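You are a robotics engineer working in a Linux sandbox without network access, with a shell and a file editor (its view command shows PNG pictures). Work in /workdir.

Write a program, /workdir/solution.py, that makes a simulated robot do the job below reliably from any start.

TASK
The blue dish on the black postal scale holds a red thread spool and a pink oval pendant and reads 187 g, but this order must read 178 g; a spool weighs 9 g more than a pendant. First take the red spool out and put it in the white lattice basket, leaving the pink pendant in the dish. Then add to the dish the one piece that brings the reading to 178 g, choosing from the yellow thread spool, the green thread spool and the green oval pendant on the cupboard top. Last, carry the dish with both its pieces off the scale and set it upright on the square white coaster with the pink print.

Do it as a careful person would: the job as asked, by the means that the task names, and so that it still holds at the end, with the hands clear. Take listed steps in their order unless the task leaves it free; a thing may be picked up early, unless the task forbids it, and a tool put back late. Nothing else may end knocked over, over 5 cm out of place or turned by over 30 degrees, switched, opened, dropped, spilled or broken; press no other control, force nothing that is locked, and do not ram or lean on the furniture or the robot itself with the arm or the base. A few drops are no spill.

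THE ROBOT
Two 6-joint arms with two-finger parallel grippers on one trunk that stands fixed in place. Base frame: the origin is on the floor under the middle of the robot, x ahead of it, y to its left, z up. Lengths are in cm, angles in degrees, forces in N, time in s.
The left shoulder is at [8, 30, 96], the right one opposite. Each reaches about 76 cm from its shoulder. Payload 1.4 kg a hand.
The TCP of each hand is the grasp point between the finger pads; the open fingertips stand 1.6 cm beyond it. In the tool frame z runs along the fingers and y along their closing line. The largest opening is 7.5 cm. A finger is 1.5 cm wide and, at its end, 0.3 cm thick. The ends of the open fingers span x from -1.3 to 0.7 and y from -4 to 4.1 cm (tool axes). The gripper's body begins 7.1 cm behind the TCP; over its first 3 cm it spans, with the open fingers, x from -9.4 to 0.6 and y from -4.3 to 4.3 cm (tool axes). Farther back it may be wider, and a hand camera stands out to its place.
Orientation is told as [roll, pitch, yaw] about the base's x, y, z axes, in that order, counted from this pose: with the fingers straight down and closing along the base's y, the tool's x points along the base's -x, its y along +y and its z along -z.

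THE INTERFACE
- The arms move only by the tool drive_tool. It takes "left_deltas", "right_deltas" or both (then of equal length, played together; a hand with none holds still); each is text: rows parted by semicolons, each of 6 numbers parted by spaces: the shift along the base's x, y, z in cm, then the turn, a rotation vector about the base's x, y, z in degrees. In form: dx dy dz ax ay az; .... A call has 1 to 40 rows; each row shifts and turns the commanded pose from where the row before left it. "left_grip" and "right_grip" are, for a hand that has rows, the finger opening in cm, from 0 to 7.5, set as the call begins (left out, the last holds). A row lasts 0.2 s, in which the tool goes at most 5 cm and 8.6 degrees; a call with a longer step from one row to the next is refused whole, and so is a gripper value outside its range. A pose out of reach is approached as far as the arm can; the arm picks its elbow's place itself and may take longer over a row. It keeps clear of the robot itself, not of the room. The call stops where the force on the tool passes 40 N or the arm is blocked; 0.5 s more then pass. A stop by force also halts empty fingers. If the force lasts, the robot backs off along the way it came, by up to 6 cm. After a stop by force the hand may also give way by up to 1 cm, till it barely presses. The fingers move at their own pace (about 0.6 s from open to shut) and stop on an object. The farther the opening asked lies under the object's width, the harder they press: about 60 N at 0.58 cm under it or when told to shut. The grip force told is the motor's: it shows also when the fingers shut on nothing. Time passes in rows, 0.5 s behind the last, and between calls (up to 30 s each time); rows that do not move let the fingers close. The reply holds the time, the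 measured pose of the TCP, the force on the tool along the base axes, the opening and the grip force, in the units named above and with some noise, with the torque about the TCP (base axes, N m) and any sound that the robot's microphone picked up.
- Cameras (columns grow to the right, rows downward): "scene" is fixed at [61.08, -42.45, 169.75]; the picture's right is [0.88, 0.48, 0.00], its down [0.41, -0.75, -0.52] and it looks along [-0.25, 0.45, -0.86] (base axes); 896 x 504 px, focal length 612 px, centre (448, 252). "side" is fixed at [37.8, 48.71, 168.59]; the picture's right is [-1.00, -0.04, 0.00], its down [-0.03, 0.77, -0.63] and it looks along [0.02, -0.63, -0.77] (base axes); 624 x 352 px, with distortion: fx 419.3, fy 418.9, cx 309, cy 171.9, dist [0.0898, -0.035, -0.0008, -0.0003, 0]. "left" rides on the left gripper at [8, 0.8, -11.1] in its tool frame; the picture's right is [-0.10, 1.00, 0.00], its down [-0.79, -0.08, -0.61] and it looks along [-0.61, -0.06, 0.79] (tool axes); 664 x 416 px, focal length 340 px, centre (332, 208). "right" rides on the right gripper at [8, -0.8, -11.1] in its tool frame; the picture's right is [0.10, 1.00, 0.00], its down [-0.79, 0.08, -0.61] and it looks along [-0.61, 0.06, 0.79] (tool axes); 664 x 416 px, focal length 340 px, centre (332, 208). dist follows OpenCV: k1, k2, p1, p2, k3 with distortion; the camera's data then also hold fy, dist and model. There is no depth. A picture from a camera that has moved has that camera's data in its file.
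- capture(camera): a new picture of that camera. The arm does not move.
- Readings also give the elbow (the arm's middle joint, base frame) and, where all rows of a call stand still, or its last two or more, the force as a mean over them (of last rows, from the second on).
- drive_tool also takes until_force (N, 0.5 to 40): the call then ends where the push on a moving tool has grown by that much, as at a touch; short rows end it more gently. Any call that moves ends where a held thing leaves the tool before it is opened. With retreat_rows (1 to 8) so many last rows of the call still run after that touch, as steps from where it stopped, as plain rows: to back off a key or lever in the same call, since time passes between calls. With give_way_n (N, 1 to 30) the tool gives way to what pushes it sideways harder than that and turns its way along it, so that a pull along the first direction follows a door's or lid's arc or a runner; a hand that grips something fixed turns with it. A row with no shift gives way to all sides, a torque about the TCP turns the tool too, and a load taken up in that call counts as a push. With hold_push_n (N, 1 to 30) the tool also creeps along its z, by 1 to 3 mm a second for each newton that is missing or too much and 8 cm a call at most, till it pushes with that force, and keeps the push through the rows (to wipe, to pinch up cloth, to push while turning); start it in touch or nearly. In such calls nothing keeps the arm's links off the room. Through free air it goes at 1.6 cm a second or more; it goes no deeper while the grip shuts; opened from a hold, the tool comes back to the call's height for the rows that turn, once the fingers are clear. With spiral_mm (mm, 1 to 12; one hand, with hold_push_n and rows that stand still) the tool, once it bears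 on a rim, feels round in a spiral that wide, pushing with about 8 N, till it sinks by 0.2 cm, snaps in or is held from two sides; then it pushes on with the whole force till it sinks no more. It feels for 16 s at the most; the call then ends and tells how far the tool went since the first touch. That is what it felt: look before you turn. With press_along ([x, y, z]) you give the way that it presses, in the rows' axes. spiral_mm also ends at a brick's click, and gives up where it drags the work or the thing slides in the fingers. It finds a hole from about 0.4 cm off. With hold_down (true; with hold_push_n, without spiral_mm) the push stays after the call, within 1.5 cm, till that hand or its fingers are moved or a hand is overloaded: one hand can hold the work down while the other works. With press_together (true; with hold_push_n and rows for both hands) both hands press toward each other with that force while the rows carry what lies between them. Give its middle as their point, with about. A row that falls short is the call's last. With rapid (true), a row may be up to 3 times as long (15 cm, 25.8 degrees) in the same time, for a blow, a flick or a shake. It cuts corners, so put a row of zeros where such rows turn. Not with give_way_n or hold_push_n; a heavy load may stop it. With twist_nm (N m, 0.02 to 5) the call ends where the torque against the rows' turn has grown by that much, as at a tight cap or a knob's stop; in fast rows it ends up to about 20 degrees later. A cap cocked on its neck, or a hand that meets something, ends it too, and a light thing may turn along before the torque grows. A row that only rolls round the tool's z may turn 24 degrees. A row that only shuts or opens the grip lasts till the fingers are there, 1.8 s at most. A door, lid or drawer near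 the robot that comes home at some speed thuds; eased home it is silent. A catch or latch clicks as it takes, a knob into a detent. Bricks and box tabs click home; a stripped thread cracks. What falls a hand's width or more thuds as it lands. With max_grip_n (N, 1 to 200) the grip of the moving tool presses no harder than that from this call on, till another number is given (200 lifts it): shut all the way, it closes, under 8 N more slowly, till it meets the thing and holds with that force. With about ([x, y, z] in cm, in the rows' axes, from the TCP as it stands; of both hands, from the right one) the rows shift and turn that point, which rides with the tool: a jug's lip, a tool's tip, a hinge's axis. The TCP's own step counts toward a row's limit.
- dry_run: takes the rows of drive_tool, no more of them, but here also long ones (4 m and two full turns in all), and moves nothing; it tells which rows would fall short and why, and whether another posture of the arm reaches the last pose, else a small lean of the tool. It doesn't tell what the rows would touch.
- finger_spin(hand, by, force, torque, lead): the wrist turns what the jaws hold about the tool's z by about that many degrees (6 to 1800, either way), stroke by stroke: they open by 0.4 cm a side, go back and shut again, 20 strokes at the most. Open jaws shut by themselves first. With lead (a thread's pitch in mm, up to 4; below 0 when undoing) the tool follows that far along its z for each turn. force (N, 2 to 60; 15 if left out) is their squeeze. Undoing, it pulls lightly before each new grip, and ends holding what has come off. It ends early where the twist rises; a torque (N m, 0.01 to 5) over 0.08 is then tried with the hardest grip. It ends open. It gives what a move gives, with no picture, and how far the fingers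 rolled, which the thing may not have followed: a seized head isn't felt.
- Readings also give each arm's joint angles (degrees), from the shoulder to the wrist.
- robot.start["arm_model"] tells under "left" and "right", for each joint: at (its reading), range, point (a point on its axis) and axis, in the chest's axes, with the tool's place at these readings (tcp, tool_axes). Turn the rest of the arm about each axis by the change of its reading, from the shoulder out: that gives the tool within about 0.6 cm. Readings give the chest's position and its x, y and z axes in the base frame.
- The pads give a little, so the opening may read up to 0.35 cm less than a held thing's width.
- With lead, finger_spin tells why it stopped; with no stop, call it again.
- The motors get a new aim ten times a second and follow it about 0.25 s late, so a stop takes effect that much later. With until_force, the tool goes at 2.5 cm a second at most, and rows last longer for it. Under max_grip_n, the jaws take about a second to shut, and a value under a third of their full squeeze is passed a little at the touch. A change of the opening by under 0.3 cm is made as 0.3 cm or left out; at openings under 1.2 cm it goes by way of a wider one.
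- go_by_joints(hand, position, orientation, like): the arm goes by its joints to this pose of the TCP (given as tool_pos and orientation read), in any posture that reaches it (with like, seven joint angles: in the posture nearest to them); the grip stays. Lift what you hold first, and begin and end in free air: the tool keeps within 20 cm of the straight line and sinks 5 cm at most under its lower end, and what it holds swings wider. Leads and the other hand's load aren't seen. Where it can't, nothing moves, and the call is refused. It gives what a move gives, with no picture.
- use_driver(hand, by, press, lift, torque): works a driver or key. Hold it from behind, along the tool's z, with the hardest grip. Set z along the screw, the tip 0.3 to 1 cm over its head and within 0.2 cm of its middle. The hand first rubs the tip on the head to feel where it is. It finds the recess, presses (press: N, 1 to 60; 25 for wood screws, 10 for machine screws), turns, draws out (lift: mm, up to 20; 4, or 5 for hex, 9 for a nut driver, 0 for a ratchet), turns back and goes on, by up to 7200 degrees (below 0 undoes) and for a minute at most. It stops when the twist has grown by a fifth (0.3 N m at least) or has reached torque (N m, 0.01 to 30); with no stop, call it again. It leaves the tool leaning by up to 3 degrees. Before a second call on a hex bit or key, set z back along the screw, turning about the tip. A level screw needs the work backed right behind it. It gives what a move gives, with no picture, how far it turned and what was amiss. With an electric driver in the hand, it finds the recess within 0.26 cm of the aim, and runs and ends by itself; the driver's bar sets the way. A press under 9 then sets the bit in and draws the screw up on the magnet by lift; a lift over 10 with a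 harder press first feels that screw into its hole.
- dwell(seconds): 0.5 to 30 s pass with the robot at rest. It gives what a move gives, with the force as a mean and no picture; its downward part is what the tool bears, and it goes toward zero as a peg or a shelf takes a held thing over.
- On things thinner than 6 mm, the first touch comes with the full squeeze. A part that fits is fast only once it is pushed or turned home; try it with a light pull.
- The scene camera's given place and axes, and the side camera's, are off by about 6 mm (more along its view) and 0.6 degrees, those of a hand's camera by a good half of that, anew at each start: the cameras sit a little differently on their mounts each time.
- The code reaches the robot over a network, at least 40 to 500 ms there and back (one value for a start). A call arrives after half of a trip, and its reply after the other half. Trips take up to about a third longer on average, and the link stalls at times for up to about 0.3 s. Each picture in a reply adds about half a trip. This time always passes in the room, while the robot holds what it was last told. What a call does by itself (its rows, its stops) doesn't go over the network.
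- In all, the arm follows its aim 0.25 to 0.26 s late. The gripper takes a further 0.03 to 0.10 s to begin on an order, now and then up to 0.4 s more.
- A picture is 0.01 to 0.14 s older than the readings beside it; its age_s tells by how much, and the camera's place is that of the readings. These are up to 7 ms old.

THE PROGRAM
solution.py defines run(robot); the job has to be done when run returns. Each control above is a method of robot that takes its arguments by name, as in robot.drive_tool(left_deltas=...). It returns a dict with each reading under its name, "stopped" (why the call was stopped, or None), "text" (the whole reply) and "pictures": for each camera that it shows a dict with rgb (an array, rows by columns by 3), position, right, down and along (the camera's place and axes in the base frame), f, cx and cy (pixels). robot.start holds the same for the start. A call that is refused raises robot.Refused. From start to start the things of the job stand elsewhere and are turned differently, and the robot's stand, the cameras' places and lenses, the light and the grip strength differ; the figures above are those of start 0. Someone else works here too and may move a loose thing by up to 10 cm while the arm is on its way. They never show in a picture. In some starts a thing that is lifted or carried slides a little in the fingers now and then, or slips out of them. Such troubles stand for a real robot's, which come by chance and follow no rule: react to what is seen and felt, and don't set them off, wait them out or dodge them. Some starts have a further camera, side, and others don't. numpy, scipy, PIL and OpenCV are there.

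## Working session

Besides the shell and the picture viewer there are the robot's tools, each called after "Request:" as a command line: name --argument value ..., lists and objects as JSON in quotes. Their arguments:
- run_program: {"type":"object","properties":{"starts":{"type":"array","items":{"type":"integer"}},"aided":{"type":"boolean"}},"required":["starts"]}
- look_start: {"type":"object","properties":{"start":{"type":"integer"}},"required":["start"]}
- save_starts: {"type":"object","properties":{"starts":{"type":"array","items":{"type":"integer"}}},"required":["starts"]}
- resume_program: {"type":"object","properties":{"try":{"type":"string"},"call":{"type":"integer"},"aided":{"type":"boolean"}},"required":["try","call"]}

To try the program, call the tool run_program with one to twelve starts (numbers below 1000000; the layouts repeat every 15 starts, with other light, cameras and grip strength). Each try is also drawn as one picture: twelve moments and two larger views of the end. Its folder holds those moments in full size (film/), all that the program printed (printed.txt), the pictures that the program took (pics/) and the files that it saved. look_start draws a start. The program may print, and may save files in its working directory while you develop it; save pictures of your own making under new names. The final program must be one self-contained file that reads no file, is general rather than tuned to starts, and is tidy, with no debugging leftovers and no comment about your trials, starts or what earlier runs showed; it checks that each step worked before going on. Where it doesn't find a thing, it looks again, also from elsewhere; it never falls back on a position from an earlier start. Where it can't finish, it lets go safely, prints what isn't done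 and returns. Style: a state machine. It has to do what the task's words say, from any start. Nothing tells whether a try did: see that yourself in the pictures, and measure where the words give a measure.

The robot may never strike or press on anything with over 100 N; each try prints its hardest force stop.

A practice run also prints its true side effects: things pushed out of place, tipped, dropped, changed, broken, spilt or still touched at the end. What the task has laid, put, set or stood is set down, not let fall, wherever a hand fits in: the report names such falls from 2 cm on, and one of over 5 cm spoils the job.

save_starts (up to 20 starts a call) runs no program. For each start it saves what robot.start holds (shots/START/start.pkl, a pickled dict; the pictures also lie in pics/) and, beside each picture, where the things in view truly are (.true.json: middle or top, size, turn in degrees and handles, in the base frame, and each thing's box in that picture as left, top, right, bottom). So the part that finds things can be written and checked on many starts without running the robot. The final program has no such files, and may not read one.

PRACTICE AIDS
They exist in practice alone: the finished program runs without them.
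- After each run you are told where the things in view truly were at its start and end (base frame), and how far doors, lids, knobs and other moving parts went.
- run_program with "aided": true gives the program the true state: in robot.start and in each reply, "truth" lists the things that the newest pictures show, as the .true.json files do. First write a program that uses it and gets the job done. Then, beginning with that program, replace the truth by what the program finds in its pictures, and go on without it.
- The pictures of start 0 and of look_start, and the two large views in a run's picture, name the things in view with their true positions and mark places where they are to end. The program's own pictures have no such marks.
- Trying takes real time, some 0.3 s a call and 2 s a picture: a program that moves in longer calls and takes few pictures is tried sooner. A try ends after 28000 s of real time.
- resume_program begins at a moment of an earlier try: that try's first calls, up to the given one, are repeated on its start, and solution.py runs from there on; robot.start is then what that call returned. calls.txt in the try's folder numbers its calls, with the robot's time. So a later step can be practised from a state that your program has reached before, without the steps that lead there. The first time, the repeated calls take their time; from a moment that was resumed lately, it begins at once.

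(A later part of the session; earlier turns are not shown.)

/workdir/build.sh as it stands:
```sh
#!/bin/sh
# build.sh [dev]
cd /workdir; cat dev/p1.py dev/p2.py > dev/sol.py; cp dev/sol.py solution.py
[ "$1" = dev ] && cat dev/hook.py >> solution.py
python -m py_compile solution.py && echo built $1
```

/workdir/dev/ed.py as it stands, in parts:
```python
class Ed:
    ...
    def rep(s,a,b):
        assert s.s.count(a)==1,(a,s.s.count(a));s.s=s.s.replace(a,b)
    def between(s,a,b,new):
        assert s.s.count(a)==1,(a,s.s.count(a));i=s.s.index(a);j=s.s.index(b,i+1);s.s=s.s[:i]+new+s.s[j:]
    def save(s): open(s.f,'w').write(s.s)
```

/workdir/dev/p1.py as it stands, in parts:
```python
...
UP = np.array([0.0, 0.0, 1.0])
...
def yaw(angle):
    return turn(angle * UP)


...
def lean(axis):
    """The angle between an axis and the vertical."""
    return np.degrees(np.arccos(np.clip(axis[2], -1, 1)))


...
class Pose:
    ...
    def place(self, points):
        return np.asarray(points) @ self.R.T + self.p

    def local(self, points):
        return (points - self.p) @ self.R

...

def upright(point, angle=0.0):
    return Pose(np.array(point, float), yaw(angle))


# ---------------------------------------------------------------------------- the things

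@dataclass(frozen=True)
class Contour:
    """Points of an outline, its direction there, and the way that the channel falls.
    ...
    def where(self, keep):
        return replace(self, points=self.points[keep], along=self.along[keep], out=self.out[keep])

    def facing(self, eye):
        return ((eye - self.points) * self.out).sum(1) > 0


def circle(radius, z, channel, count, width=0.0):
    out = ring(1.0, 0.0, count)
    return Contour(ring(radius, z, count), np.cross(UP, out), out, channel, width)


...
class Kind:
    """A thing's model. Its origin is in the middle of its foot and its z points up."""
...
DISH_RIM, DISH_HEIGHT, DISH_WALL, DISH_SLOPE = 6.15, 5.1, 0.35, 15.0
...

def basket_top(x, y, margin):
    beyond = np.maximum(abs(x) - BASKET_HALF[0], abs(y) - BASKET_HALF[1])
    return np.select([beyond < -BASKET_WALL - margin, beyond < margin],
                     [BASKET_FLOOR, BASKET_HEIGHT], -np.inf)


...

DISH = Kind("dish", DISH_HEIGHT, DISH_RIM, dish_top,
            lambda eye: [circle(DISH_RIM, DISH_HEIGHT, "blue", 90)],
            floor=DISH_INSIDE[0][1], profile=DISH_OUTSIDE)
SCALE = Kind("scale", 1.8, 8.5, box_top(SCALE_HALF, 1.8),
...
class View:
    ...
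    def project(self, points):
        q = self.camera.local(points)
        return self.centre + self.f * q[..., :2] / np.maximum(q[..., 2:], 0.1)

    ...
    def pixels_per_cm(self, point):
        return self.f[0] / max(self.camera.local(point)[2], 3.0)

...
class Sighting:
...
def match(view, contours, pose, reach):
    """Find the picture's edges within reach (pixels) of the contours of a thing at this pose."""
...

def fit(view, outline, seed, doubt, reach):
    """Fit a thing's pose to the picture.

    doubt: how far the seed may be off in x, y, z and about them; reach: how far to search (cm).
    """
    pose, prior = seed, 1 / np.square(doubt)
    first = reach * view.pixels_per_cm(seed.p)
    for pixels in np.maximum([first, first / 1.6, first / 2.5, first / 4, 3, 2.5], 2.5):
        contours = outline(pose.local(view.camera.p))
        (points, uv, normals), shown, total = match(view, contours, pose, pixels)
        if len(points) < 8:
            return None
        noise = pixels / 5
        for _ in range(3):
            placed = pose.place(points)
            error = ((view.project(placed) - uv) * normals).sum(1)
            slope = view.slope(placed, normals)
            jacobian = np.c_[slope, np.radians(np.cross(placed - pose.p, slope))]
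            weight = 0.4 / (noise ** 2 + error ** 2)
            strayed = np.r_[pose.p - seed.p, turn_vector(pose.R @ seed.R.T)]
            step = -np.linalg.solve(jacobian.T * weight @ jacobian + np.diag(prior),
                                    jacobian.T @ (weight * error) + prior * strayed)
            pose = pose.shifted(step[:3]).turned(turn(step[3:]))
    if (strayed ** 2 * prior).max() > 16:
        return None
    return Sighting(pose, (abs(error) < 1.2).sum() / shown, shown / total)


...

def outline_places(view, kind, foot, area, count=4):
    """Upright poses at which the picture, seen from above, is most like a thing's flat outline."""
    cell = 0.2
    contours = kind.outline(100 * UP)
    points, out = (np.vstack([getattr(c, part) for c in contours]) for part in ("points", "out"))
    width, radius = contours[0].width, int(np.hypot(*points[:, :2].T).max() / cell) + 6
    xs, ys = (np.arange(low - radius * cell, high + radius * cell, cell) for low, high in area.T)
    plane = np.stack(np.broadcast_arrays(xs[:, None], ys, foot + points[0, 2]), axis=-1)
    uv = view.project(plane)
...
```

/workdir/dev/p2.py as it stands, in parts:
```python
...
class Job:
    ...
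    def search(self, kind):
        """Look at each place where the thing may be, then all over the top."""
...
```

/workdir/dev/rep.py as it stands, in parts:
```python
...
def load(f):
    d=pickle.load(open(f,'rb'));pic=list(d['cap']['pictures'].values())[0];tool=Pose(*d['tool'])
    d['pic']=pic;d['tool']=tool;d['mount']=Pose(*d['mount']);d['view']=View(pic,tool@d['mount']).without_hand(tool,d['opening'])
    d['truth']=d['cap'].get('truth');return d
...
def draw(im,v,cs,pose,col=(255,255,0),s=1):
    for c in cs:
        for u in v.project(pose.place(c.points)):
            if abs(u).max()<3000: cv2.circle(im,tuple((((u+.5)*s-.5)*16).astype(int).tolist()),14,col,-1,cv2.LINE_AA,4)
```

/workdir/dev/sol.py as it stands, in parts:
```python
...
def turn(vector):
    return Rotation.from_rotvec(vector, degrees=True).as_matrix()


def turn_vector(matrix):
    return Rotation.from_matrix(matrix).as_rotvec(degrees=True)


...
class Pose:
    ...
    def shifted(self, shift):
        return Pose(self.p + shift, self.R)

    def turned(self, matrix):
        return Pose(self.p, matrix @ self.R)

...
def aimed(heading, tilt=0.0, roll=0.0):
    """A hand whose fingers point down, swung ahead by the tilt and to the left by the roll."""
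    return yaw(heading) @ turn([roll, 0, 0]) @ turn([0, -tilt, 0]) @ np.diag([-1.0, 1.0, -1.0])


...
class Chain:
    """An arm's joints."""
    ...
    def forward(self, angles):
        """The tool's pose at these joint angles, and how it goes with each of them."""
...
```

```bash
cd /workdir; cat dev/ed.py dev/rep.py dev/mont.py; ls runs/005_start0; python -c "
import pickle
s,D=pickle.load(open('runs/005_start0/drives.pkl','rb'))
print(s.keys()); print(D[50][3]['text']); print(s['arm_model']['left'])
"
```

```text
class Ed:
    def __init__(s,f): s.f='/workdir/dev/'+f;s.s=open(s.f).read()
    def rep(s,a,b):
        assert s.s.count(a)==1,(a,s.s.count(a));s.s=s.s.replace(a,b)
    def between(s,a,b,new):
        assert s.s.count(a)==1,(a,s.s.count(a));i=s.s.index(a);j=s.s.index(b,i+1);s.s=s.s[:i]+new+s.s[j:]
    def save(s): open(s.f,'w').write(s.s)
import sys,pickle,glob;sys.path.insert(0,'/workdir/dev')
import sol
from sol import *
from calib import tile
np.set_printoptions(precision=2,suppress=True,linewidth=220)
def load(f):
    d=pickle.load(open(f,'rb'));pic=list(d['cap']['pictures'].values())[0];tool=Pose(*d['tool'])
    d['pic']=pic;d['tool']=tool;d['mount']=Pose(*d['mount']);d['view']=View(pic,tool@d['mount']).without_hand(tool,d['opening'])
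    d['truth']=d['cap'].get('truth');return d
def true(d,name,near=None):
    T=[t for t in d['truth'] if name in t['name']]
    return min(T,key=lambda t:gap(np.array(t['centre']),near)) if near is not None else T[0]
def draw(im,v,cs,pose,col=(255,255,0),s=1):
    for c in cs:
        for u in v.project(pose.place(c.points)):
            if abs(u).max()<3000: cv2.circle(im,tuple((((u+.5)*s-.5)*16).astype(int).tolist()),14,col,-1,cv2.LINE_AA,4)
import sys,pickle,glob
from PIL import Image,ImageDraw
def load(f):
    if f.endswith('.pkl'):
        d=pickle.load(open(f,'rb'));return Image.fromarray(list(d['pictures'].values())[0]['rgb'])
    return Image.open(f).convert('RGB')
out=sys.argv[1];cols=int(sys.argv[2]);fs=sys.argv[3:]
w,h=664,416
if cols>3: w,h=498,312
W=Image.new('RGB',(w*cols,h*((len(fs)+cols-1)//cols)))
for i,f in enumerate(fs):
    im=load(f);im.thumbnail((w,h),Image.LANCZOS);ImageDraw.Draw(im).text((3,3),f[-34:],fill=(255,255,0));W.paste(im,(i%cols*w,i//cols*h))
W.save(out)
calls.txt
drives.pkl
film
film.png
log.txt
pics
printed.txt
solution.py
v001_scene.jpg
v003_right.jpg
v003_right.pkl
v004_right.jpg
v004_right.pkl
v005_right.jpg
v005_right.pkl
v006_right.jpg
v006_right.pkl
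v007_right.jpg
v007_right.pkl
v008_right.jpg
v008_right.pkl
v009_right.jpg
v009_right.pkl
v010_right.jpg
v010_right.pkl
v011_left.jpg
v011_left.pkl
v012_left.jpg
v012_left.pkl
v013_left.jpg
v013_left.pkl
v014_left.jpg
v014_left.pkl
v015_left.jpg
v015_left.pkl
v016_left.jpg
v016_left.pkl
v017_left.jpg
v017_left.pkl
v018_left.jpg
v018_left.pkl
v019_left.jpg
v019_left.pkl
v020_left.jpg
v020_left.pkl
v021_left.jpg
v021_left.pkl
v022_left.jpg
v022_left.pkl
v023_left.jpg
v023_left.pkl
v024_left.jpg
v024_left.pkl
v025_left.jpg
v025_left.pkl
v026_left.jpg
v026_left.pkl
dict_keys(['stopped', 'text', 'clock', 'left_tool_pos', 'left_orientation', 'left_force', 'left_moment', 'left_grip_width', 'left_grasp_force', 'left_joint angles', 'left_elbow', 'right_tool_pos', 'right_orientation', 'right_force', 'right_moment', 'right_grip_width', 'right_grasp_force', 'right_joint angles', 'right_elbow', 'chest position', 'chest axes', 'truth', 'arm_model'])
clock: 80.5
left_tool_pos: [50.56, -0.76, 93.95]
left_orientation: [-3.5, -28.4, -27.8]
left_force: [7.3, -5.6, 2.0]
left_moment: [0.06, 0.04, -0.06]
left_grip_width: 3.24
left_grasp_force: 60.5
left_joint angles: [34.0, 47.5, 0.0, 48.7, 55.1, 89.4, 5.4]
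left_elbow: [23.79, 18.0, 113.82]
right_tool_pos: [26.86, -26.41, 98.08]
right_orientation: [2.7, -9.3, 9.4]
right_force: [3.1, 0.9, 0.8]
right_moment: [-0.05, 0.01, -0.07]
right_grip_width: 7.49
right_grasp_force: 0.2
right_joint angles: [7.8, -12.1, 0.0, 114.3, 68.6, 87.1, -1.6]
right_elbow: [2.49, -30.48, 121.81]
left joints allow a turn about the tool's z of: [120.0, -110.0]
chest position: [-0.0, 0.01, 96.0]
chest axes: [[1.0, 0.0, 0.0], [0.0, 1.0, 0.0], [0.0, 0.0, 1.0]]
{'at': [0.15, 26.64, 0.0, 93.0, 59.89, 90.51, -0.28], 'range': [[-148.0, 173.0], [-88.0, 118.0], [0.0, 0.0], [2.0, 175.0], [-88.0, 88.0], [2.0, 178.0], [-118.0, 118.0]], 'point': [[6.0, 30.0, -4.09], [8.0, 29.99, 0.0], [8.0, 29.99, 0.0], [19.84, 29.96, 23.6], [44.1, 29.89, 16.7], [48.11, 29.89, 9.33], [44.19, 29.93, 5.77]], 'axis': [[0.0, 0.0, -1.0], [0.0027, 1.0, 0.0], [0.0, 0.0, 0.0], [0.0027, 1.0, 0.0], [0.0027, 1.0, 0.0], [1.0, -0.0027, 0.0083], [-0.0083, -0.0089, 0.9999]], 'slides': [False, False, False, False, False, False, False], 'tcp': [39.9, 30.08, -7.37], 'tool_axes': [[-0.9999, 0.0077, -0.0082], [0.0076, 0.9999, 0.009], [0.0083, 0.0089, -0.9999]]}
```

```bash
cd /workdir && cat > dev/t_lag.py <<'E'
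import sys,pickle;sys.path.insert(0,'/workdir/dev')
from sol import *
np.set_printoptions(precision=2,suppress=True,linewidth=220,sign=' ',floatmode='fixed')
s,D=pickle.load(open(sys.argv[1],'rb'))
def pose(d,side):
    return Pose(np.array(d[side+'_tool_pos']),Rotation.from_euler('xyz',d[side+'_orientation'],degrees=True).as_matrix()@aimed(0))
chest=Pose(np.array(s["chest position"]), np.array(s["chest axes"]).T)
def ik(ch,goal,q):
    for _ in range(30):
        t,J=ch.forward(q);e=np.r_[goal.p-t.p,turn_vector(goal.R@t.R.T)];q=q+np.linalg.solve(J,e)
    return q
for side in sys.argv[2:]:
    ch=Chain(s['arm_model'][side],chest);cmd=pose(s,side);qm0=ch.home;qc0=ch.home
    for sd,rows,k,d in D:
        if sd!=side: continue
        for r in rows: cmd=cmd.shifted(r[:3]).turned(turn(r[3:]))
        m=pose(d,side);q=np.delete(d[side+'_joint angles'],2);qm=ik(ch,m,q);qc=ik(ch,cmd,qm)
        t,J=ch.forward(qm);Jr=J.copy();Jr[:3]*=180/np.pi/100
        tau=-Jr.T@np.r_[d[side+'_force'],d[side+'_moment']]
        print('%5.1f %2d'%(d['clock'],len(rows)),'c-m',cmd.p-m.p,'dqc',(qc-qc0)[:5],'dqm',(qm-qm0)[:5],'lag',(qc-qm),'tau',tau[:5],'S' if d['stopped'] else '', 'U' if 'until_force' in k else '')
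        qm0,qc0=qm,qc
E
python dev/t_lag.py runs/005_start0/drives.pkl left
```

```text
  5.8  6 c-m [ 0.08 -0.02  0.40] dqc [  0.02  -2.14 -18.39  20.50  -0.01] dqm [  0.00  -1.80 -17.86  20.24  -0.01] lag [ 0.02 -0.34 -0.52  0.27 -0.00  0.12] tau [-0.31 -0.70 -1.06 -0.50  0.17]  
  7.9  8 c-m [-0.04  0.02  0.01] dqc [-20.08 -36.25  38.70 -10.54  -0.48] dqm [-19.73 -36.35  38.01 -10.15  -0.15] lag [-0.33 -0.25  0.16 -0.12 -0.33 -0.12] tau [ 0.04  0.42  2.08  1.35 -0.09]  
 52.5 19 c-m [-0.11 -0.16 -0.41] dqc [ 53.79  50.90 -59.65 -10.85  -0.10] dqm [ 53.40  50.53 -60.14 -10.49   0.09] lag [ 0.07  0.13  0.65 -0.48 -0.52 -0.23] tau [ 0.37 -1.08 -2.32 -2.08 -0.09]  
 54.7  7 c-m [-0.24  0.24  0.30] dqc [ -6.56 -16.32  21.51  11.71  -1.52] dqm [ -6.13 -15.13  21.32  11.32  -1.50] lag [-0.36 -1.06  0.84 -0.08 -0.54 -0.25] tau [-0.09  0.68  2.46  2.09  0.01]  
 56.8  6 c-m [-0.16 -0.11 -0.38] dqc [  1.82   0.93  17.21 -18.67  -1.26] dqm [  1.49  -0.47  17.67 -18.44  -1.00] lag [-0.03  0.33  0.39 -0.32 -0.80 -0.54] tau [ 0.40  0.68  0.66  0.12 -0.16]  
 57.5  1 c-m [-0.03 -0.19 -0.20] dqc [ 0.32  1.48 -0.53 -0.33 -0.27] dqm [ 0.23  1.28  0.17 -0.75 -0.51] lag [ 0.06  0.54 -0.31  0.09 -0.56 -0.25] tau [ 0.04 -0.12 -0.36 -0.30 -0.06]  
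 58.8  1 c-m [-0.03 -0.20 -0.09] dqc [ 0.55 -0.04 -0.34  0.31  0.26] dqm [ 0.51  0.15 -0.36  0.31  0.02] lag [ 0.10  0.35 -0.30  0.10 -0.32  0.41] tau [ 0.15 -0.84 -2.71 -1.98 -0.10]  
 59.8  2 c-m [-0.35  0.08 -0.52] dqc [ 0.02  0.56  2.00 -2.75  0.27] dqm [ 0.09  0.80  0.65 -2.09  0.16] lag [ 0.02  0.11  1.05 -0.57 -0.21  0.33] tau [ 0.12  0.79  0.59  0.04 -0.06]  
 61.4  5 c-m [-0.04  0.06 -0.35] dqc [-0.07  0.58  3.00 -3.14  0.11] dqm [ 0.03  0.30  3.80 -3.38 -0.08] lag [-0.08  0.39  0.25 -0.32 -0.02  0.24] tau [ 0.13  0.63  1.13  0.63 -0.05]  U
 63.2  1 c-m [-0.05  0.06 -0.33] dqc [-0.00 -0.00  0.00  0.00 -0.00] dqm [ 0.03  0.02  0.02 -0.06  0.12] lag [-0.11  0.38  0.22 -0.26 -0.15  0.11] tau [-0.14  0.61  0.22 -0.23  0.10]  
 64.6  4 c-m [ 0.20 -0.07  0.84] dqc [-0.00 -1.56 -3.63  5.19  0.00] dqm [ 0.03 -0.18 -2.91  4.50  0.03] lag [-0.15 -1.00 -0.50  0.43 -0.18  0.12] tau [ 0.31 -0.74 -0.40  0.14 -0.12]  
 66.7  5 c-m [ 0.07 -0.07  0.56] dqc [  0.00  -1.70 -14.64  16.33   0.00] dqm [ -0.10  -1.97 -14.91  16.78  -0.03] lag [-0.04 -0.73 -0.24 -0.02 -0.14  0.22] tau [ 0.16 -0.60 -0.40  0.05 -0.04]  
 69.5 11 c-m [-0.07 -0.11 -0.38] dqc [  4.18  24.76 -35.49  -9.26  -1.13] dqm [  4.20  23.91 -36.28  -8.89  -0.52] lag [-0.06  0.12  0.56 -0.39 -0.75 -0.51] tau [ 0.39 -1.50 -2.60 -2.42 -0.11]  
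 70.2  1 c-m [-0.06 -0.00 -0.46] dqc [ 0.02  1.00 -0.05  0.31 -0.49] dqm [ 0.07  1.00 -0.21  0.34 -0.66] lag [-0.11  0.12  0.72 -0.42 -0.58 -0.38] tau [ 0.02  0.25  0.45  0.41  0.05]  
 71.8  2 c-m [-0.15  0.07 -0.24] dqc [ -0.10   6.26 -12.45   8.82  -0.12] dqm [ -0.09   6.50 -12.39   8.42  -0.16] lag [-0.12 -0.12  0.66 -0.02 -0.53 -0.18] tau [-0.17 -2.10 -3.02 -3.02  0.02]  
 72.9  3 c-m [-0.15  0.01  0.64] dqc [-0.03 -3.35 11.25 -7.89  0.04] dqm [-0.07 -1.50  9.48 -6.52  0.02] lag [-0.07 -1.97  2.42 -1.38 -0.51 -0.03] tau [-0.15  1.82  3.14  3.03  0.05]  
 73.7  1 c-m [ 0.05 -0.11  0.90] dqc [ 0.04 -1.88  1.84 -1.40  0.03] dqm [ 0.07 -2.15  2.77 -1.47  0.03] lag [-0.10 -1.70  1.49 -1.32 -0.51  0.12] tau [ 0.09  0.69  1.39  1.37 -0.03]  
 74.5  1 c-m [ 0.03 -0.12  0.58] dqc [-0.02  0.13 -0.66 -0.08  0.00] dqm [-0.03 -0.40 -0.31 -0.33 -0.02] lag [-0.08 -1.17  1.14 -1.07 -0.48  0.26] tau [ 0.32 -1.49 -1.43 -0.90 -0.10]  
 75.4  1 c-m [-0.05 -0.05  0.46] dqc [ 0.01  0.51 -0.33  0.25  0.03] dqm [ 0.03  0.29 -0.07 -0.22  0.01] lag [-0.10 -0.96  0.88 -0.60 -0.47  0.38] tau [-0.30 -1.85 -2.33 -1.82  0.08]  
 79.8 16 c-m [ 0.10  0.06  0.86] dqc [-0.06 -4.24  8.11 -4.28  3.27] dqm [-0.05 -3.79  8.09 -4.12  2.64] lag [-0.11 -1.41  0.90 -0.75  0.16  0.64] tau [-0.37  0.82  2.25  2.22  0.13]  
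 80.5  1 c-m [ 0.03  0.09  0.66] dqc [-0.10 -0.23 -0.31 -0.01  0.42] dqm [-0.12 -0.11 -0.96  0.37  0.49] lag [-0.10 -1.53  1.54 -1.13  0.09  0.34] tau [-0.31  1.16  2.41  2.22  0.08]  
 81.5  1 c-m [-0.05  0.18  0.48] dqc [ 0.01 -0.14  0.66 -0.39 -0.08] dqm [ 0.05 -0.01  0.09 -0.18 -0.02] lag [-0.13 -1.66  2.12 -1.34  0.03  0.11] tau [-0.07  2.21  3.62  3.05 -0.01]  
 82.3  1 c-m [ 0.10  0.11  0.96] dqc [-0.03 -0.13  0.56 -0.20 -0.06] dqm [-0.02 -0.19  1.67 -0.76 -0.07] lag [-0.15 -1.59  1.02 -0.78  0.03  0.03] tau [ 0.02  0.42  1.43  1.47 -0.03]  
 83.0  1 c-m [ 0.11  0.09  0.77] dqc [-0.01  0.08 -1.10  0.55  0.01] dqm [ 0.02 -0.12 -1.17  0.70  0.16] lag [-0.18 -1.40  1.09 -0.93 -0.13 -0.04] tau [-0.22 -1.19 -1.28 -0.80  0.12]  
 83.8  1 c-m [ 0.10  0.05  0.55] dqc [-0.03  0.17  0.11 -0.16 -0.16] dqm [-0.02  0.03 -0.12  0.09  0.04] lag [-0.19 -1.26  1.32 -1.18 -0.32 -0.17] tau [ 0.25  0.76  1.96  1.92 -0.06]  
 85.0  3 c-m [ 0.19  0.04  0.84] dqc [-0.01 -0.35  4.97 -4.50 -0.19] dqm [ 0.06 -0.28  5.41 -4.74 -0.05] lag [-0.26 -1.33  0.88 -0.94 -0.46 -0.29] tau [-0.09  1.23  2.21  1.80  0.05]  
 86.5  5 c-m [ 0.11  0.09  0.50] dqc [-0.07 -0.19  4.14 -4.23 -0.14] dqm [-0.06 -0.05  3.17 -3.53 -0.04] lag [-0.28 -1.46  1.84 -1.64 -0.56 -0.43] tau [ 0.13  1.03  1.40  0.96 -0.02]  U
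 87.3  1 c-m [-0.02  0.16  0.14] dqc [-0.02 -0.09  0.88 -0.66 -0.10] dqm [-0.04 -0.46  0.93 -0.97 -0.12] lag [-0.26 -1.09  1.79 -1.33 -0.53 -0.42] tau [-0.26  2.08  3.86  3.08 -0.02]  U
 88.3  2 c-m [-0.13  0.23 -0.16] dqc [ 0.02  0.36 -0.02  0.29  0.03] dqm [ 0.01 -0.41  0.92 -0.81 -0.02] lag [-0.25 -0.32  0.85 -0.23 -0.49 -0.33] tau [-0.30  1.45  2.44  1.83  0.06]  U
 89.2  1 c-m [-0.11  0.25 -0.14] dqc [ 0.00 -0.00  0.00 -0.00  0.00] dqm [ 0.02  0.11 -0.18  0.17 -0.05] lag [-0.27 -0.43  1.03 -0.40 -0.44 -0.26] tau [-0.10  0.93  1.13  0.74  0.06]  
 90.6  4 c-m [-0.03  0.10 -0.11] dqc [-0.00  0.07 -5.81  5.74 -0.00] dqm [-0.08 -0.35 -5.00  5.35  0.01] lag [-0.19 -0.01  0.21 -0.01 -0.45 -0.28] tau [-0.39 -1.24 -2.06 -1.64  0.09]  
 92.0  4 c-m [-0.02  0.15 -0.03] dqc [ -0.01  -0.92 -11.41   9.33  -0.01] dqm [  0.05  -0.28 -12.46  10.04  -0.04] lag [-0.25 -0.64  1.26 -0.71 -0.42 -0.11] tau [-0.14 -2.52 -3.76 -3.25  0.07]  
 93.0  2 c-m [-0.24 -0.14 -0.22] dqc [ 0.59  1.86 -4.98  7.38 -0.28] dqm [ 0.18  1.58 -4.83  7.13 -0.25] lag [ 0.16 -0.36  1.12 -0.47 -0.45 -0.29] tau [ 0.32 -1.84 -2.98 -2.86 -0.04]  
 95.7 10 c-m [ 0.14  0.29 -0.13] dqc [-22.66  -5.50   9.00   1.12   0.15] dqm [-22.02  -5.65   9.38   1.38   0.05] lag [-0.48 -0.22  0.74 -0.73 -0.35 -0.08] tau [ 0.04 -2.23 -3.46 -2.89  0.01]  
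 98.8 12 c-m [-0.00 -0.00  0.73] dqc [18.69 -4.44  9.33 -5.04  9.16] dqm [18.09 -3.78 10.03 -5.70  8.46] lag [ 0.12 -0.88  0.04 -0.08  0.36  0.23] tau [ 0.34 -0.72 -1.22 -0.93 -0.14]  
 99.9  2 c-m [ 0.01 -0.04  0.85] dqc [ 0.52 -2.08  9.81 -8.57  0.69] dqm [ 0.40 -1.40  8.82 -7.73  0.38] lag [ 0.24 -1.56  1.03 -0.93  0.66  0.44] tau [ 0.57  0.85  2.10  1.72 -0.15]  
101.1  1 c-m [ 0.02 -0.04  0.77] dqc [ 0.25 -0.80  1.19 -1.20  0.44] dqm [ 0.37 -0.88  1.11 -1.05  0.81] lag [ 0.12 -1.48  1.10 -1.08  0.30  0.23] tau [ 0.41  1.05  3.05  2.59 -0.12]  
102.1  2 c-m [-0.05  0.02  0.62] dqc [-0.11  0.13  3.92 -4.03 -0.40] dqm [ 0.07  0.11  3.66 -3.97  0.08] lag [-0.06 -1.46  1.36 -1.14 -0.18  0.01] tau [ 0.30  0.69  1.72  1.35 -0.09]  
103.9  6 c-m [-0.09  0.02  0.49] dqc [-0.17  0.37  3.84 -3.98 -0.48] dqm [-0.14  0.04  4.20 -4.42 -0.26] lag [-0.09 -1.12  1.00 -0.71 -0.39 -0.01] tau [ 0.32  0.41  0.99  0.73 -0.13]  U
104.6  1 c-m [-0.08  0.02  0.37] dqc [-0.04  0.34 -0.38  0.44 -0.21] dqm [-0.10  0.04 -0.05  0.14 -0.43] lag [-0.03 -0.82  0.68 -0.41 -0.17  0.00] tau [-0.15  0.18  0.47  0.35  0.03]  U
105.4  1 c-m [-0.08  0.02  0.26] dqc [ 0.07  0.30 -0.32  0.30  0.22] dqm [ 0.05  0.06 -0.10  0.10  0.15] lag [-0.00 -0.58  0.45 -0.21 -0.10 -0.01] tau [-0.43 -0.01 -0.40 -0.38  0.12]  U
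106.5  1 c-m [ 0.19 -0.12  0.40] dqc [-0.00  0.00  0.00 -0.00 -0.00] dqm [ 0.03 -0.04  0.15  0.59  0.03] lag [-0.04 -0.54  0.30 -0.80 -0.13 -0.02] tau [-0.57 -0.34 -0.69 -0.51  0.18]  
107.9  4 c-m [ 0.62 -0.40  1.17] dqc [ 0.00 -0.32 -4.03  4.36  0.00] dqm [-0.04 -0.10 -3.07  4.61 -0.06] lag [ 0.01 -0.76 -0.66 -1.05 -0.07  0.02] tau [-0.19 -1.86 -2.35 -1.41  0.04]  
108.8  1 c-m [ 0.50 -0.38  0.56] dqc [ 0.18  1.05 -3.46  3.40  0.54] dqm [ 0.09  0.51 -3.71  3.47  0.42] lag [ 0.10 -0.21 -0.41 -1.12  0.06  0.07] tau [ 0.48 -2.58 -3.87 -2.63 -0.20]  
109.5  1 c-m [ 0.43 -0.39  0.57] dqc [ 0.14  0.48  0.42 -0.19  0.17] dqm [ 0.07  0.86 -0.20  0.24  0.13] lag [ 0.16 -0.59  0.22 -1.54  0.10  0.15] tau [-0.09 -1.41 -2.15 -1.52  0.01]  
114.7 23 c-m [ 0.52 -0.11  0.67] dqc [-25.41   5.60  -9.14   1.30  -8.88] dqm [-25.00   5.70  -9.18   1.27  -7.83] lag [-0.24 -0.69  0.26 -1.50 -0.94 -0.05] tau [-0.75 -2.41 -3.58 -2.61  0.03]  
115.6  1 c-m [ 0.51 -0.07  0.67] dqc [-0.14 -0.25  0.45 -0.49  0.34] dqm [-0.23  0.14 -0.25  0.10 -0.03] lag [-0.15 -1.08  0.96 -2.10 -0.57 -0.18] tau [-0.62 -1.16 -1.60 -1.15  0.04]  
116.6  2 c-m [ 0.54 -0.04  0.88] dqc [ 0.09 -0.42  3.82 -3.70  0.42] dqm [ 0.10  0.16  3.16 -3.13  0.24] lag [-0.15 -1.67  1.62 -2.67 -0.39  0.10] tau [ 0.37 -0.36  0.32  0.50 -0.15]  
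117.5  1 c-m [ 0.58 -0.03  1.42] dqc [-0.05 -0.35 -0.30  0.64  0.07] dqm [-0.03 -0.11  0.44 -0.05  0.04] lag [-0.17 -1.91  0.88 -1.98 -0.37  0.21] tau [ 0.14 -0.00  1.12  1.19 -0.11]  
118.2  1 c-m [ 0.65 -0.02  1.90] dqc [ 0.01 -0.21 -0.68  0.57  0.01] dqm [ 0.04 -0.02 -0.01  0.03  0.01] lag [-0.20 -2.10  0.21 -1.44 -0.37  0.38] tau [ 0.05 -1.29 -0.63  0.05 -0.12]  
119.0  1 c-m [ 0.77 -0.10  2.15] dqc [-0.03 -0.17 -0.69  0.55 -0.01] dqm [-0.02 -0.13 -0.33  0.53  0.20] lag [-0.20 -2.14 -0.15 -1.42 -0.58  0.59] tau [-0.32 -3.21 -3.13 -1.60 -0.04]  
119.8  1 c-m [ 0.84 -0.13  2.24] dqc [-0.00 -0.06 -0.32 -0.00 -0.21] dqm [-0.00 -0.11 -0.10  0.02 -0.11] lag [-0.20 -2.09 -0.36 -1.44 -0.68  0.54] tau [ 0.15 -1.10 -0.30  0.26 -0.17]  
120.5  1 c-m [ 0.59 -0.19  1.55] dqc [-0.01 -0.05  1.74 -1.88 -0.12] dqm [-0.05 -0.21  0.64 -1.40  0.01] lag [-0.15 -1.93  0.74 -1.92 -0.80  0.55] tau [ 0.10 -0.20  1.51  1.71 -0.17]  
122.1  4 c-m [ 1.17 -0.35  1.71] dqc [ 0.05  0.22  2.56 -1.99 -0.12] dqm [ 0.15 -0.05  3.09 -1.11  0.52] lag [-0.25 -1.66  0.21 -2.80 -1.44  0.59] tau [-0.11 -1.25 -1.70 -1.14 -0.03] S U
123.0  1 c-m [ 0.83 -0.25  1.28] dqc [-0.00  0.00 -0.00  0.00 -0.00] dqm [ 0.06  0.05 -0.88  0.07 -0.01] lag [-0.32 -1.71  1.09 -2.87 -1.43  0.49] tau [-0.09 -0.85 -1.16 -0.77 -0.04]  
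124.8  6 c-m [ 0.64 -0.20  1.03] dqc [ 0.00  0.44 -8.70  8.27  0.00] dqm [ 0.05 -0.46 -7.47  6.82  0.04] lag [-0.36 -0.81 -0.15 -1.43 -1.47  0.50] tau [-0.01 -1.04 -2.08 -1.73 -0.06]  
126.0  3 c-m [ 0.58 -0.24  0.84] dqc [ -0.00   3.50 -15.76  12.26  -0.00] dqm [ -0.06   3.14 -15.49  12.07  -0.04] lag [-0.30 -0.45 -0.41 -1.24 -1.43  0.61] tau [ 0.14 -1.66 -2.85 -2.67 -0.17]  
129.0 12 c-m [ 0.52 -0.31  1.72] dqc [ 6.66  0.88 -2.61  3.01 -3.14] dqm [ 7.10 -0.18  1.60  0.03 -1.62] lag [-0.74  0.60 -4.62  1.74 -2.95 -0.22] tau [ 0.24  1.87  3.47  3.30 -0.06]  
132.9 16 c-m [ 0.26 -0.17  1.02] dqc [-33.44 -61.14  74.32  -2.72  -0.27] dqm [-32.45 -60.21  71.70  -2.28   0.09] lag [-1.73 -0.33 -2.00  1.30 -3.32 -0.89] tau [-0.18  0.22  0.88  0.63  0.12]  
```

```bash
cd /workdir && python dev/mont.py /tmp/m.png 2 runs/005_start0/v021_left.jpg runs/005_start0/v023_left.jpg runs/005_start0/v024_left.jpg runs/005_start0/v025_left.jpg
```

```text
(no output)
```

View /tmp/m.png

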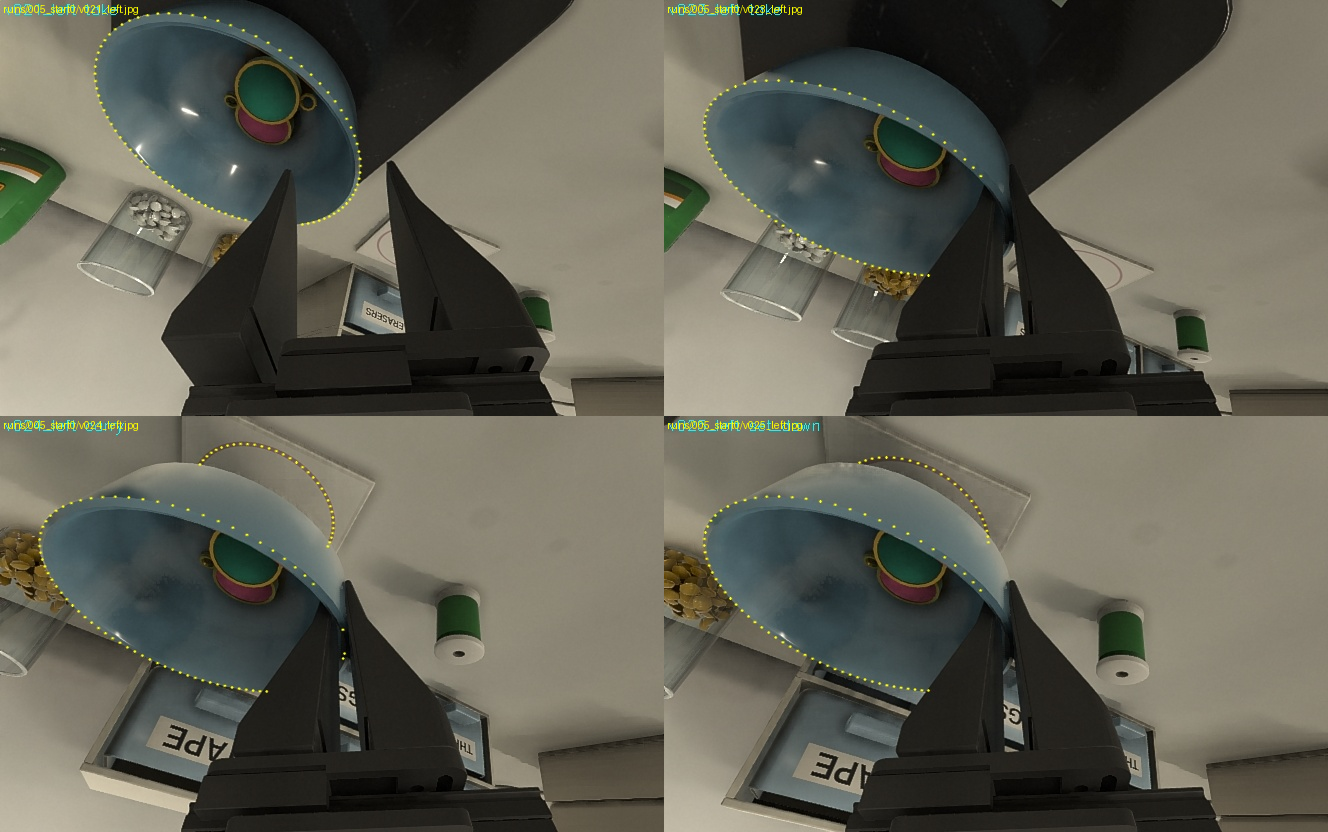

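```bash
cd /workdir && python - <<'E'
import sys;sys.path.insert(0,'dev')
from ed import Ed
e=Ed('p1.py')
e.rep('''def basket_top(x, y, margin):''','''def dish_outline(eye):
    """The rim's outer edge, but its inner edge where the outside of the wall shows below it."""
    rim = circle(DISH_RIM, DISH_HEIGHT, "blue", 90)
    lip = circle(DISH_RIM - DISH_WALL, DISH_HEIGHT, "dark", 90)
    near = replace(rim, out=rim.out - 0.7 * UP).facing(eye)
    return [rim.where(~near), lip.where(near)]


def basket_top(x, y, margin):''')
e.rep('''DISH = Kind("dish", DISH_HEIGHT, DISH_RIM, dish_top,
            lambda eye: [circle(DISH_RIM, DISH_HEIGHT, "blue", 90)],
''','''DISH = Kind("dish", DISH_HEIGHT, DISH_RIM, dish_top, dish_outline,
''')
e.between('def fit(view','def outline_places','''def fit(view, outline, seed, doubt, reach, pivot=np.zeros(3)):
    """Fit a thing's pose to the picture.

    doubt: how far the seed's pivot may be off in x, y, z and about them; reach: how far to search.
    """
    pose, prior = seed, 1 / np.square(doubt)
    first = reach * view.pixels_per_cm(seed.p)
    for pixels in np.maximum([first, first / 1.6, first / 2.5, first / 4, 3, 2.5], 2.5):
        contours = outline(pose.local(view.camera.p))
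        (points, uv, normals), shown, total = match(view, contours, pose, pixels)
        if len(points) < 8:
            return None
        noise = pixels / 5
        for _ in range(3):
            placed, centre = pose.place(points), pose.place(pivot)
            error = ((view.project(placed) - uv) * normals).sum(1)
            slope = view.slope(placed, normals)
            jacobian = np.c_[slope, np.radians(np.cross(placed - centre, slope))]
            weight = 0.4 / (noise ** 2 + error ** 2)
            strayed = np.r_[centre - seed.place(pivot), turn_vector(pose.R @ seed.R.T)]
            step = -np.linalg.solve(jacobian.T * weight @ jacobian + np.diag(prior),
                                    jacobian.T @ (weight * error) + prior * strayed)
            pose = pinned(pivot, centre + step[:3], turn(step[3:]) @ pose.R)
    if (strayed ** 2 * prior).max() > 16:
        return None
    return Sighting(pose, (abs(error) < 1.2).sum() / shown, shown / total)


def best_fit(view, kind, seeds, doubt, reach, least_shown=0.3, pivot=np.zeros(3)):
    """The best fit from any of the seeds, or None if the picture doesn't bear it out."""
    fits = [fit(view, kind.outline, seed, doubt, reach, pivot) for seed in seeds]
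    fits = [f for f in fits if f and f.share >= kind.sure and f.shown >= least_shown]
    return max(fits, key=lambda f: f.merit, default=None)


''')
e.rep('''def upright(point, angle=0.0):
    return Pose(np.array(point, float), yaw(angle))
''','''def upright(point, angle=0.0):
    return Pose(np.array(point, float), yaw(angle))


def pinned(local, point, R):
    """The pose with this orientation that brings a place in its own frame to the point."""
    return Pose(point - R @ local, R)
''')
e.save()
E
./build.sh; cat > dev/t_dish.py <<'E'
from rep import *
old=lambda eye:[circle(DISH_RIM, DISH_HEIGHT, "blue", 90)]
ims=[]
for f in sorted(glob.glob(sys.argv[1]+'/v*.pkl')):
    d=load(f);v=d['view']
    T=[t for t in d['truth'] if 'dish' in t['name']]
    if not T or 'dish' not in d['world']: continue
    c=np.array(T[0]['centre'])
    seed=Pose(*d['world']['dish'])
    if d['held'] and d['opening']<1: seed=d['tool']@Pose(*d['held'])
    out=[]
    for o in (old,dish_outline):
        s=fit(v,o,seed,[2,2,1,4,4,10],0.8)
        out.append('none' if not s else '%s lean %.1f share %.2f shown %.2f'%(s.pose.place(DISH.middle)-c,lean(s.pose.axis),s.share,s.shown))
    print(f[-14:],*out,sep='  |  ')
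    if s and s.shown>.5:
        im=d['pic']['rgb'].copy();draw(im,v,dish_outline(s.pose.local(v.camera.p)),s.pose);ims.append(im)
ims=ims[-6:]
cv2.imwrite('/tmp/m.png',np.vstack([np.hstack(ims[i:i+2]) for i in (0,2,4)])[:,:,::-1])
E
cd dev; python t_dish.py ../runs/005_start0
```

```text
built
v003_right.pkl  |  [0.06 0.52 0.36] lean 3.1 share 0.15 shown 0.52  |  [0.85 0.86 0.9 ] lean 3.1 share 0.98 shown 0.48
v004_right.pkl  |  [-0.29  0.45  0.41] lean 1.5 share 1.00 shown 0.72  |  [-0.29  0.45  0.41] lean 1.5 share 1.00 shown 0.72
v005_right.pkl  |  [0.06 0.29 0.03] lean 1.2 share 0.83 shown 0.86  |  [0.05 0.27 0.04] lean 1.0 share 0.87 shown 0.86
v006_right.pkl  |  [-0.17  0.35  0.04] lean 0.7 share 0.82 shown 0.80  |  [-0.14  0.39  0.04] lean 0.6 share 0.82 shown 0.80
v007_right.pkl  |  [-0.29  0.28  0.1 ] lean 0.4 share 0.96 shown 0.92  |  [-0.27  0.33  0.08] lean 0.2 share 0.88 shown 0.92
v008_right.pkl  |  [ 2.13  1.36 -1.07] lean 2.2 share 0.77 shown 0.62  |  [ 0.3  -0.05 -0.25] lean 0.6 share 0.80 shown 0.60
v009_right.pkl  |  [-0.19 -0.37 -0.13] lean 1.0 share 0.92 shown 0.53  |  [ 0.66  0.27 -0.43] lean 0.3 share 0.78 shown 0.54
v010_right.pkl  |  [ 0.25 -0.56 -0.04] lean 1.0 share 0.98 shown 0.53  |  [ 0.28 -0.53 -0.03] lean 1.0 share 0.98 shown 0.53
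/v011_left.pkl  |  [ 0.66 -0.6  -0.23] lean 9.5 share 0.29 shown 1.00  |  [-0.78  0.86  0.53] lean 0.4 share 0.14 shown 1.00
/v012_left.pkl  |  [ 0.42 -1.06 -0.25] lean 8.8 share 0.59 shown 0.32  |  [-0.67 -0.24 -0.18] lean 1.5 share 1.00 shown 0.30
/v013_left.pkl  |  none  |  none
/v014_left.pkl  |  none  |  none
/v015_left.pkl  |  none  |  none
/v016_left.pkl  |  [-0.24 -0.93  0.24] lean 0.0 share 0.90 shown 0.90  |  [-0.23 -0.94  0.23] lean 0.2 share 0.90 shown 0.90
/v017_left.pkl  |  [-0.16 -0.9  -0.02] lean 0.2 share 1.00 shown 0.81  |  [-0.16 -0.91 -0.02] lean 0.3 share 0.99 shown 0.81
/v018_left.pkl  |  [-0.24 -0.82 -0.02] lean 0.3 share 0.99 shown 1.00  |  [-0.24 -0.82 -0.03] lean 0.3 share 0.99 shown 1.00
/v019_left.pkl  |  [ 1.12 -1.87 -1.01] lean 6.9 share 0.66 shown 0.52  |  [ 0.76 -1.26 -0.84] lean 5.0 share 0.70 shown 0.52
/v020_left.pkl  |  [-0.29 -0.83  0.23] lean 0.2 share 1.00 shown 0.77  |  [-0.29 -0.83  0.23] lean 0.2 share 1.00 shown 0.77
/v021_left.pkl  |  [-0.3  -0.9   0.09] lean 0.4 share 0.89 shown 0.91  |  [-0.29 -0.9   0.09] lean 0.4 share 0.89 shown 0.91
/v022_left.pkl  |  [-0.16 -0.78 -0.03] lean 0.3 share 0.82 shown 0.86  |  [-0.17 -0.78 -0.03] lean 0.2 share 0.94 shown 0.86
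/v023_left.pkl  |  [ 0.26 -1.01 -0.17] lean 1.1 share 0.80 shown 0.73  |  [-0.24 -0.79  0.08] lean 1.5 share 0.95 shown 0.73
/v024_left.pkl  |  [ 0.55 -0.33 -0.52] lean 0.4 share 0.87 shown 0.74  |  [ 0.08 -0.12 -0.25] lean 1.3 share 0.95 shown 0.73
/v025_left.pkl  |  [ 0.6  -0.4  -0.56] lean 0.0 share 0.82 shown 0.74  |  [ 0.08 -0.16 -0.25] lean 1.2 share 0.85 shown 0.73
/v026_left.pkl  |  [ 0.28 -0.52 -0.29] lean 0.9 share 0.69 shown 0.97  |  [ 0.12 -0.51 -0.24] lean 0.1 share 1.00 shown 0.96
```

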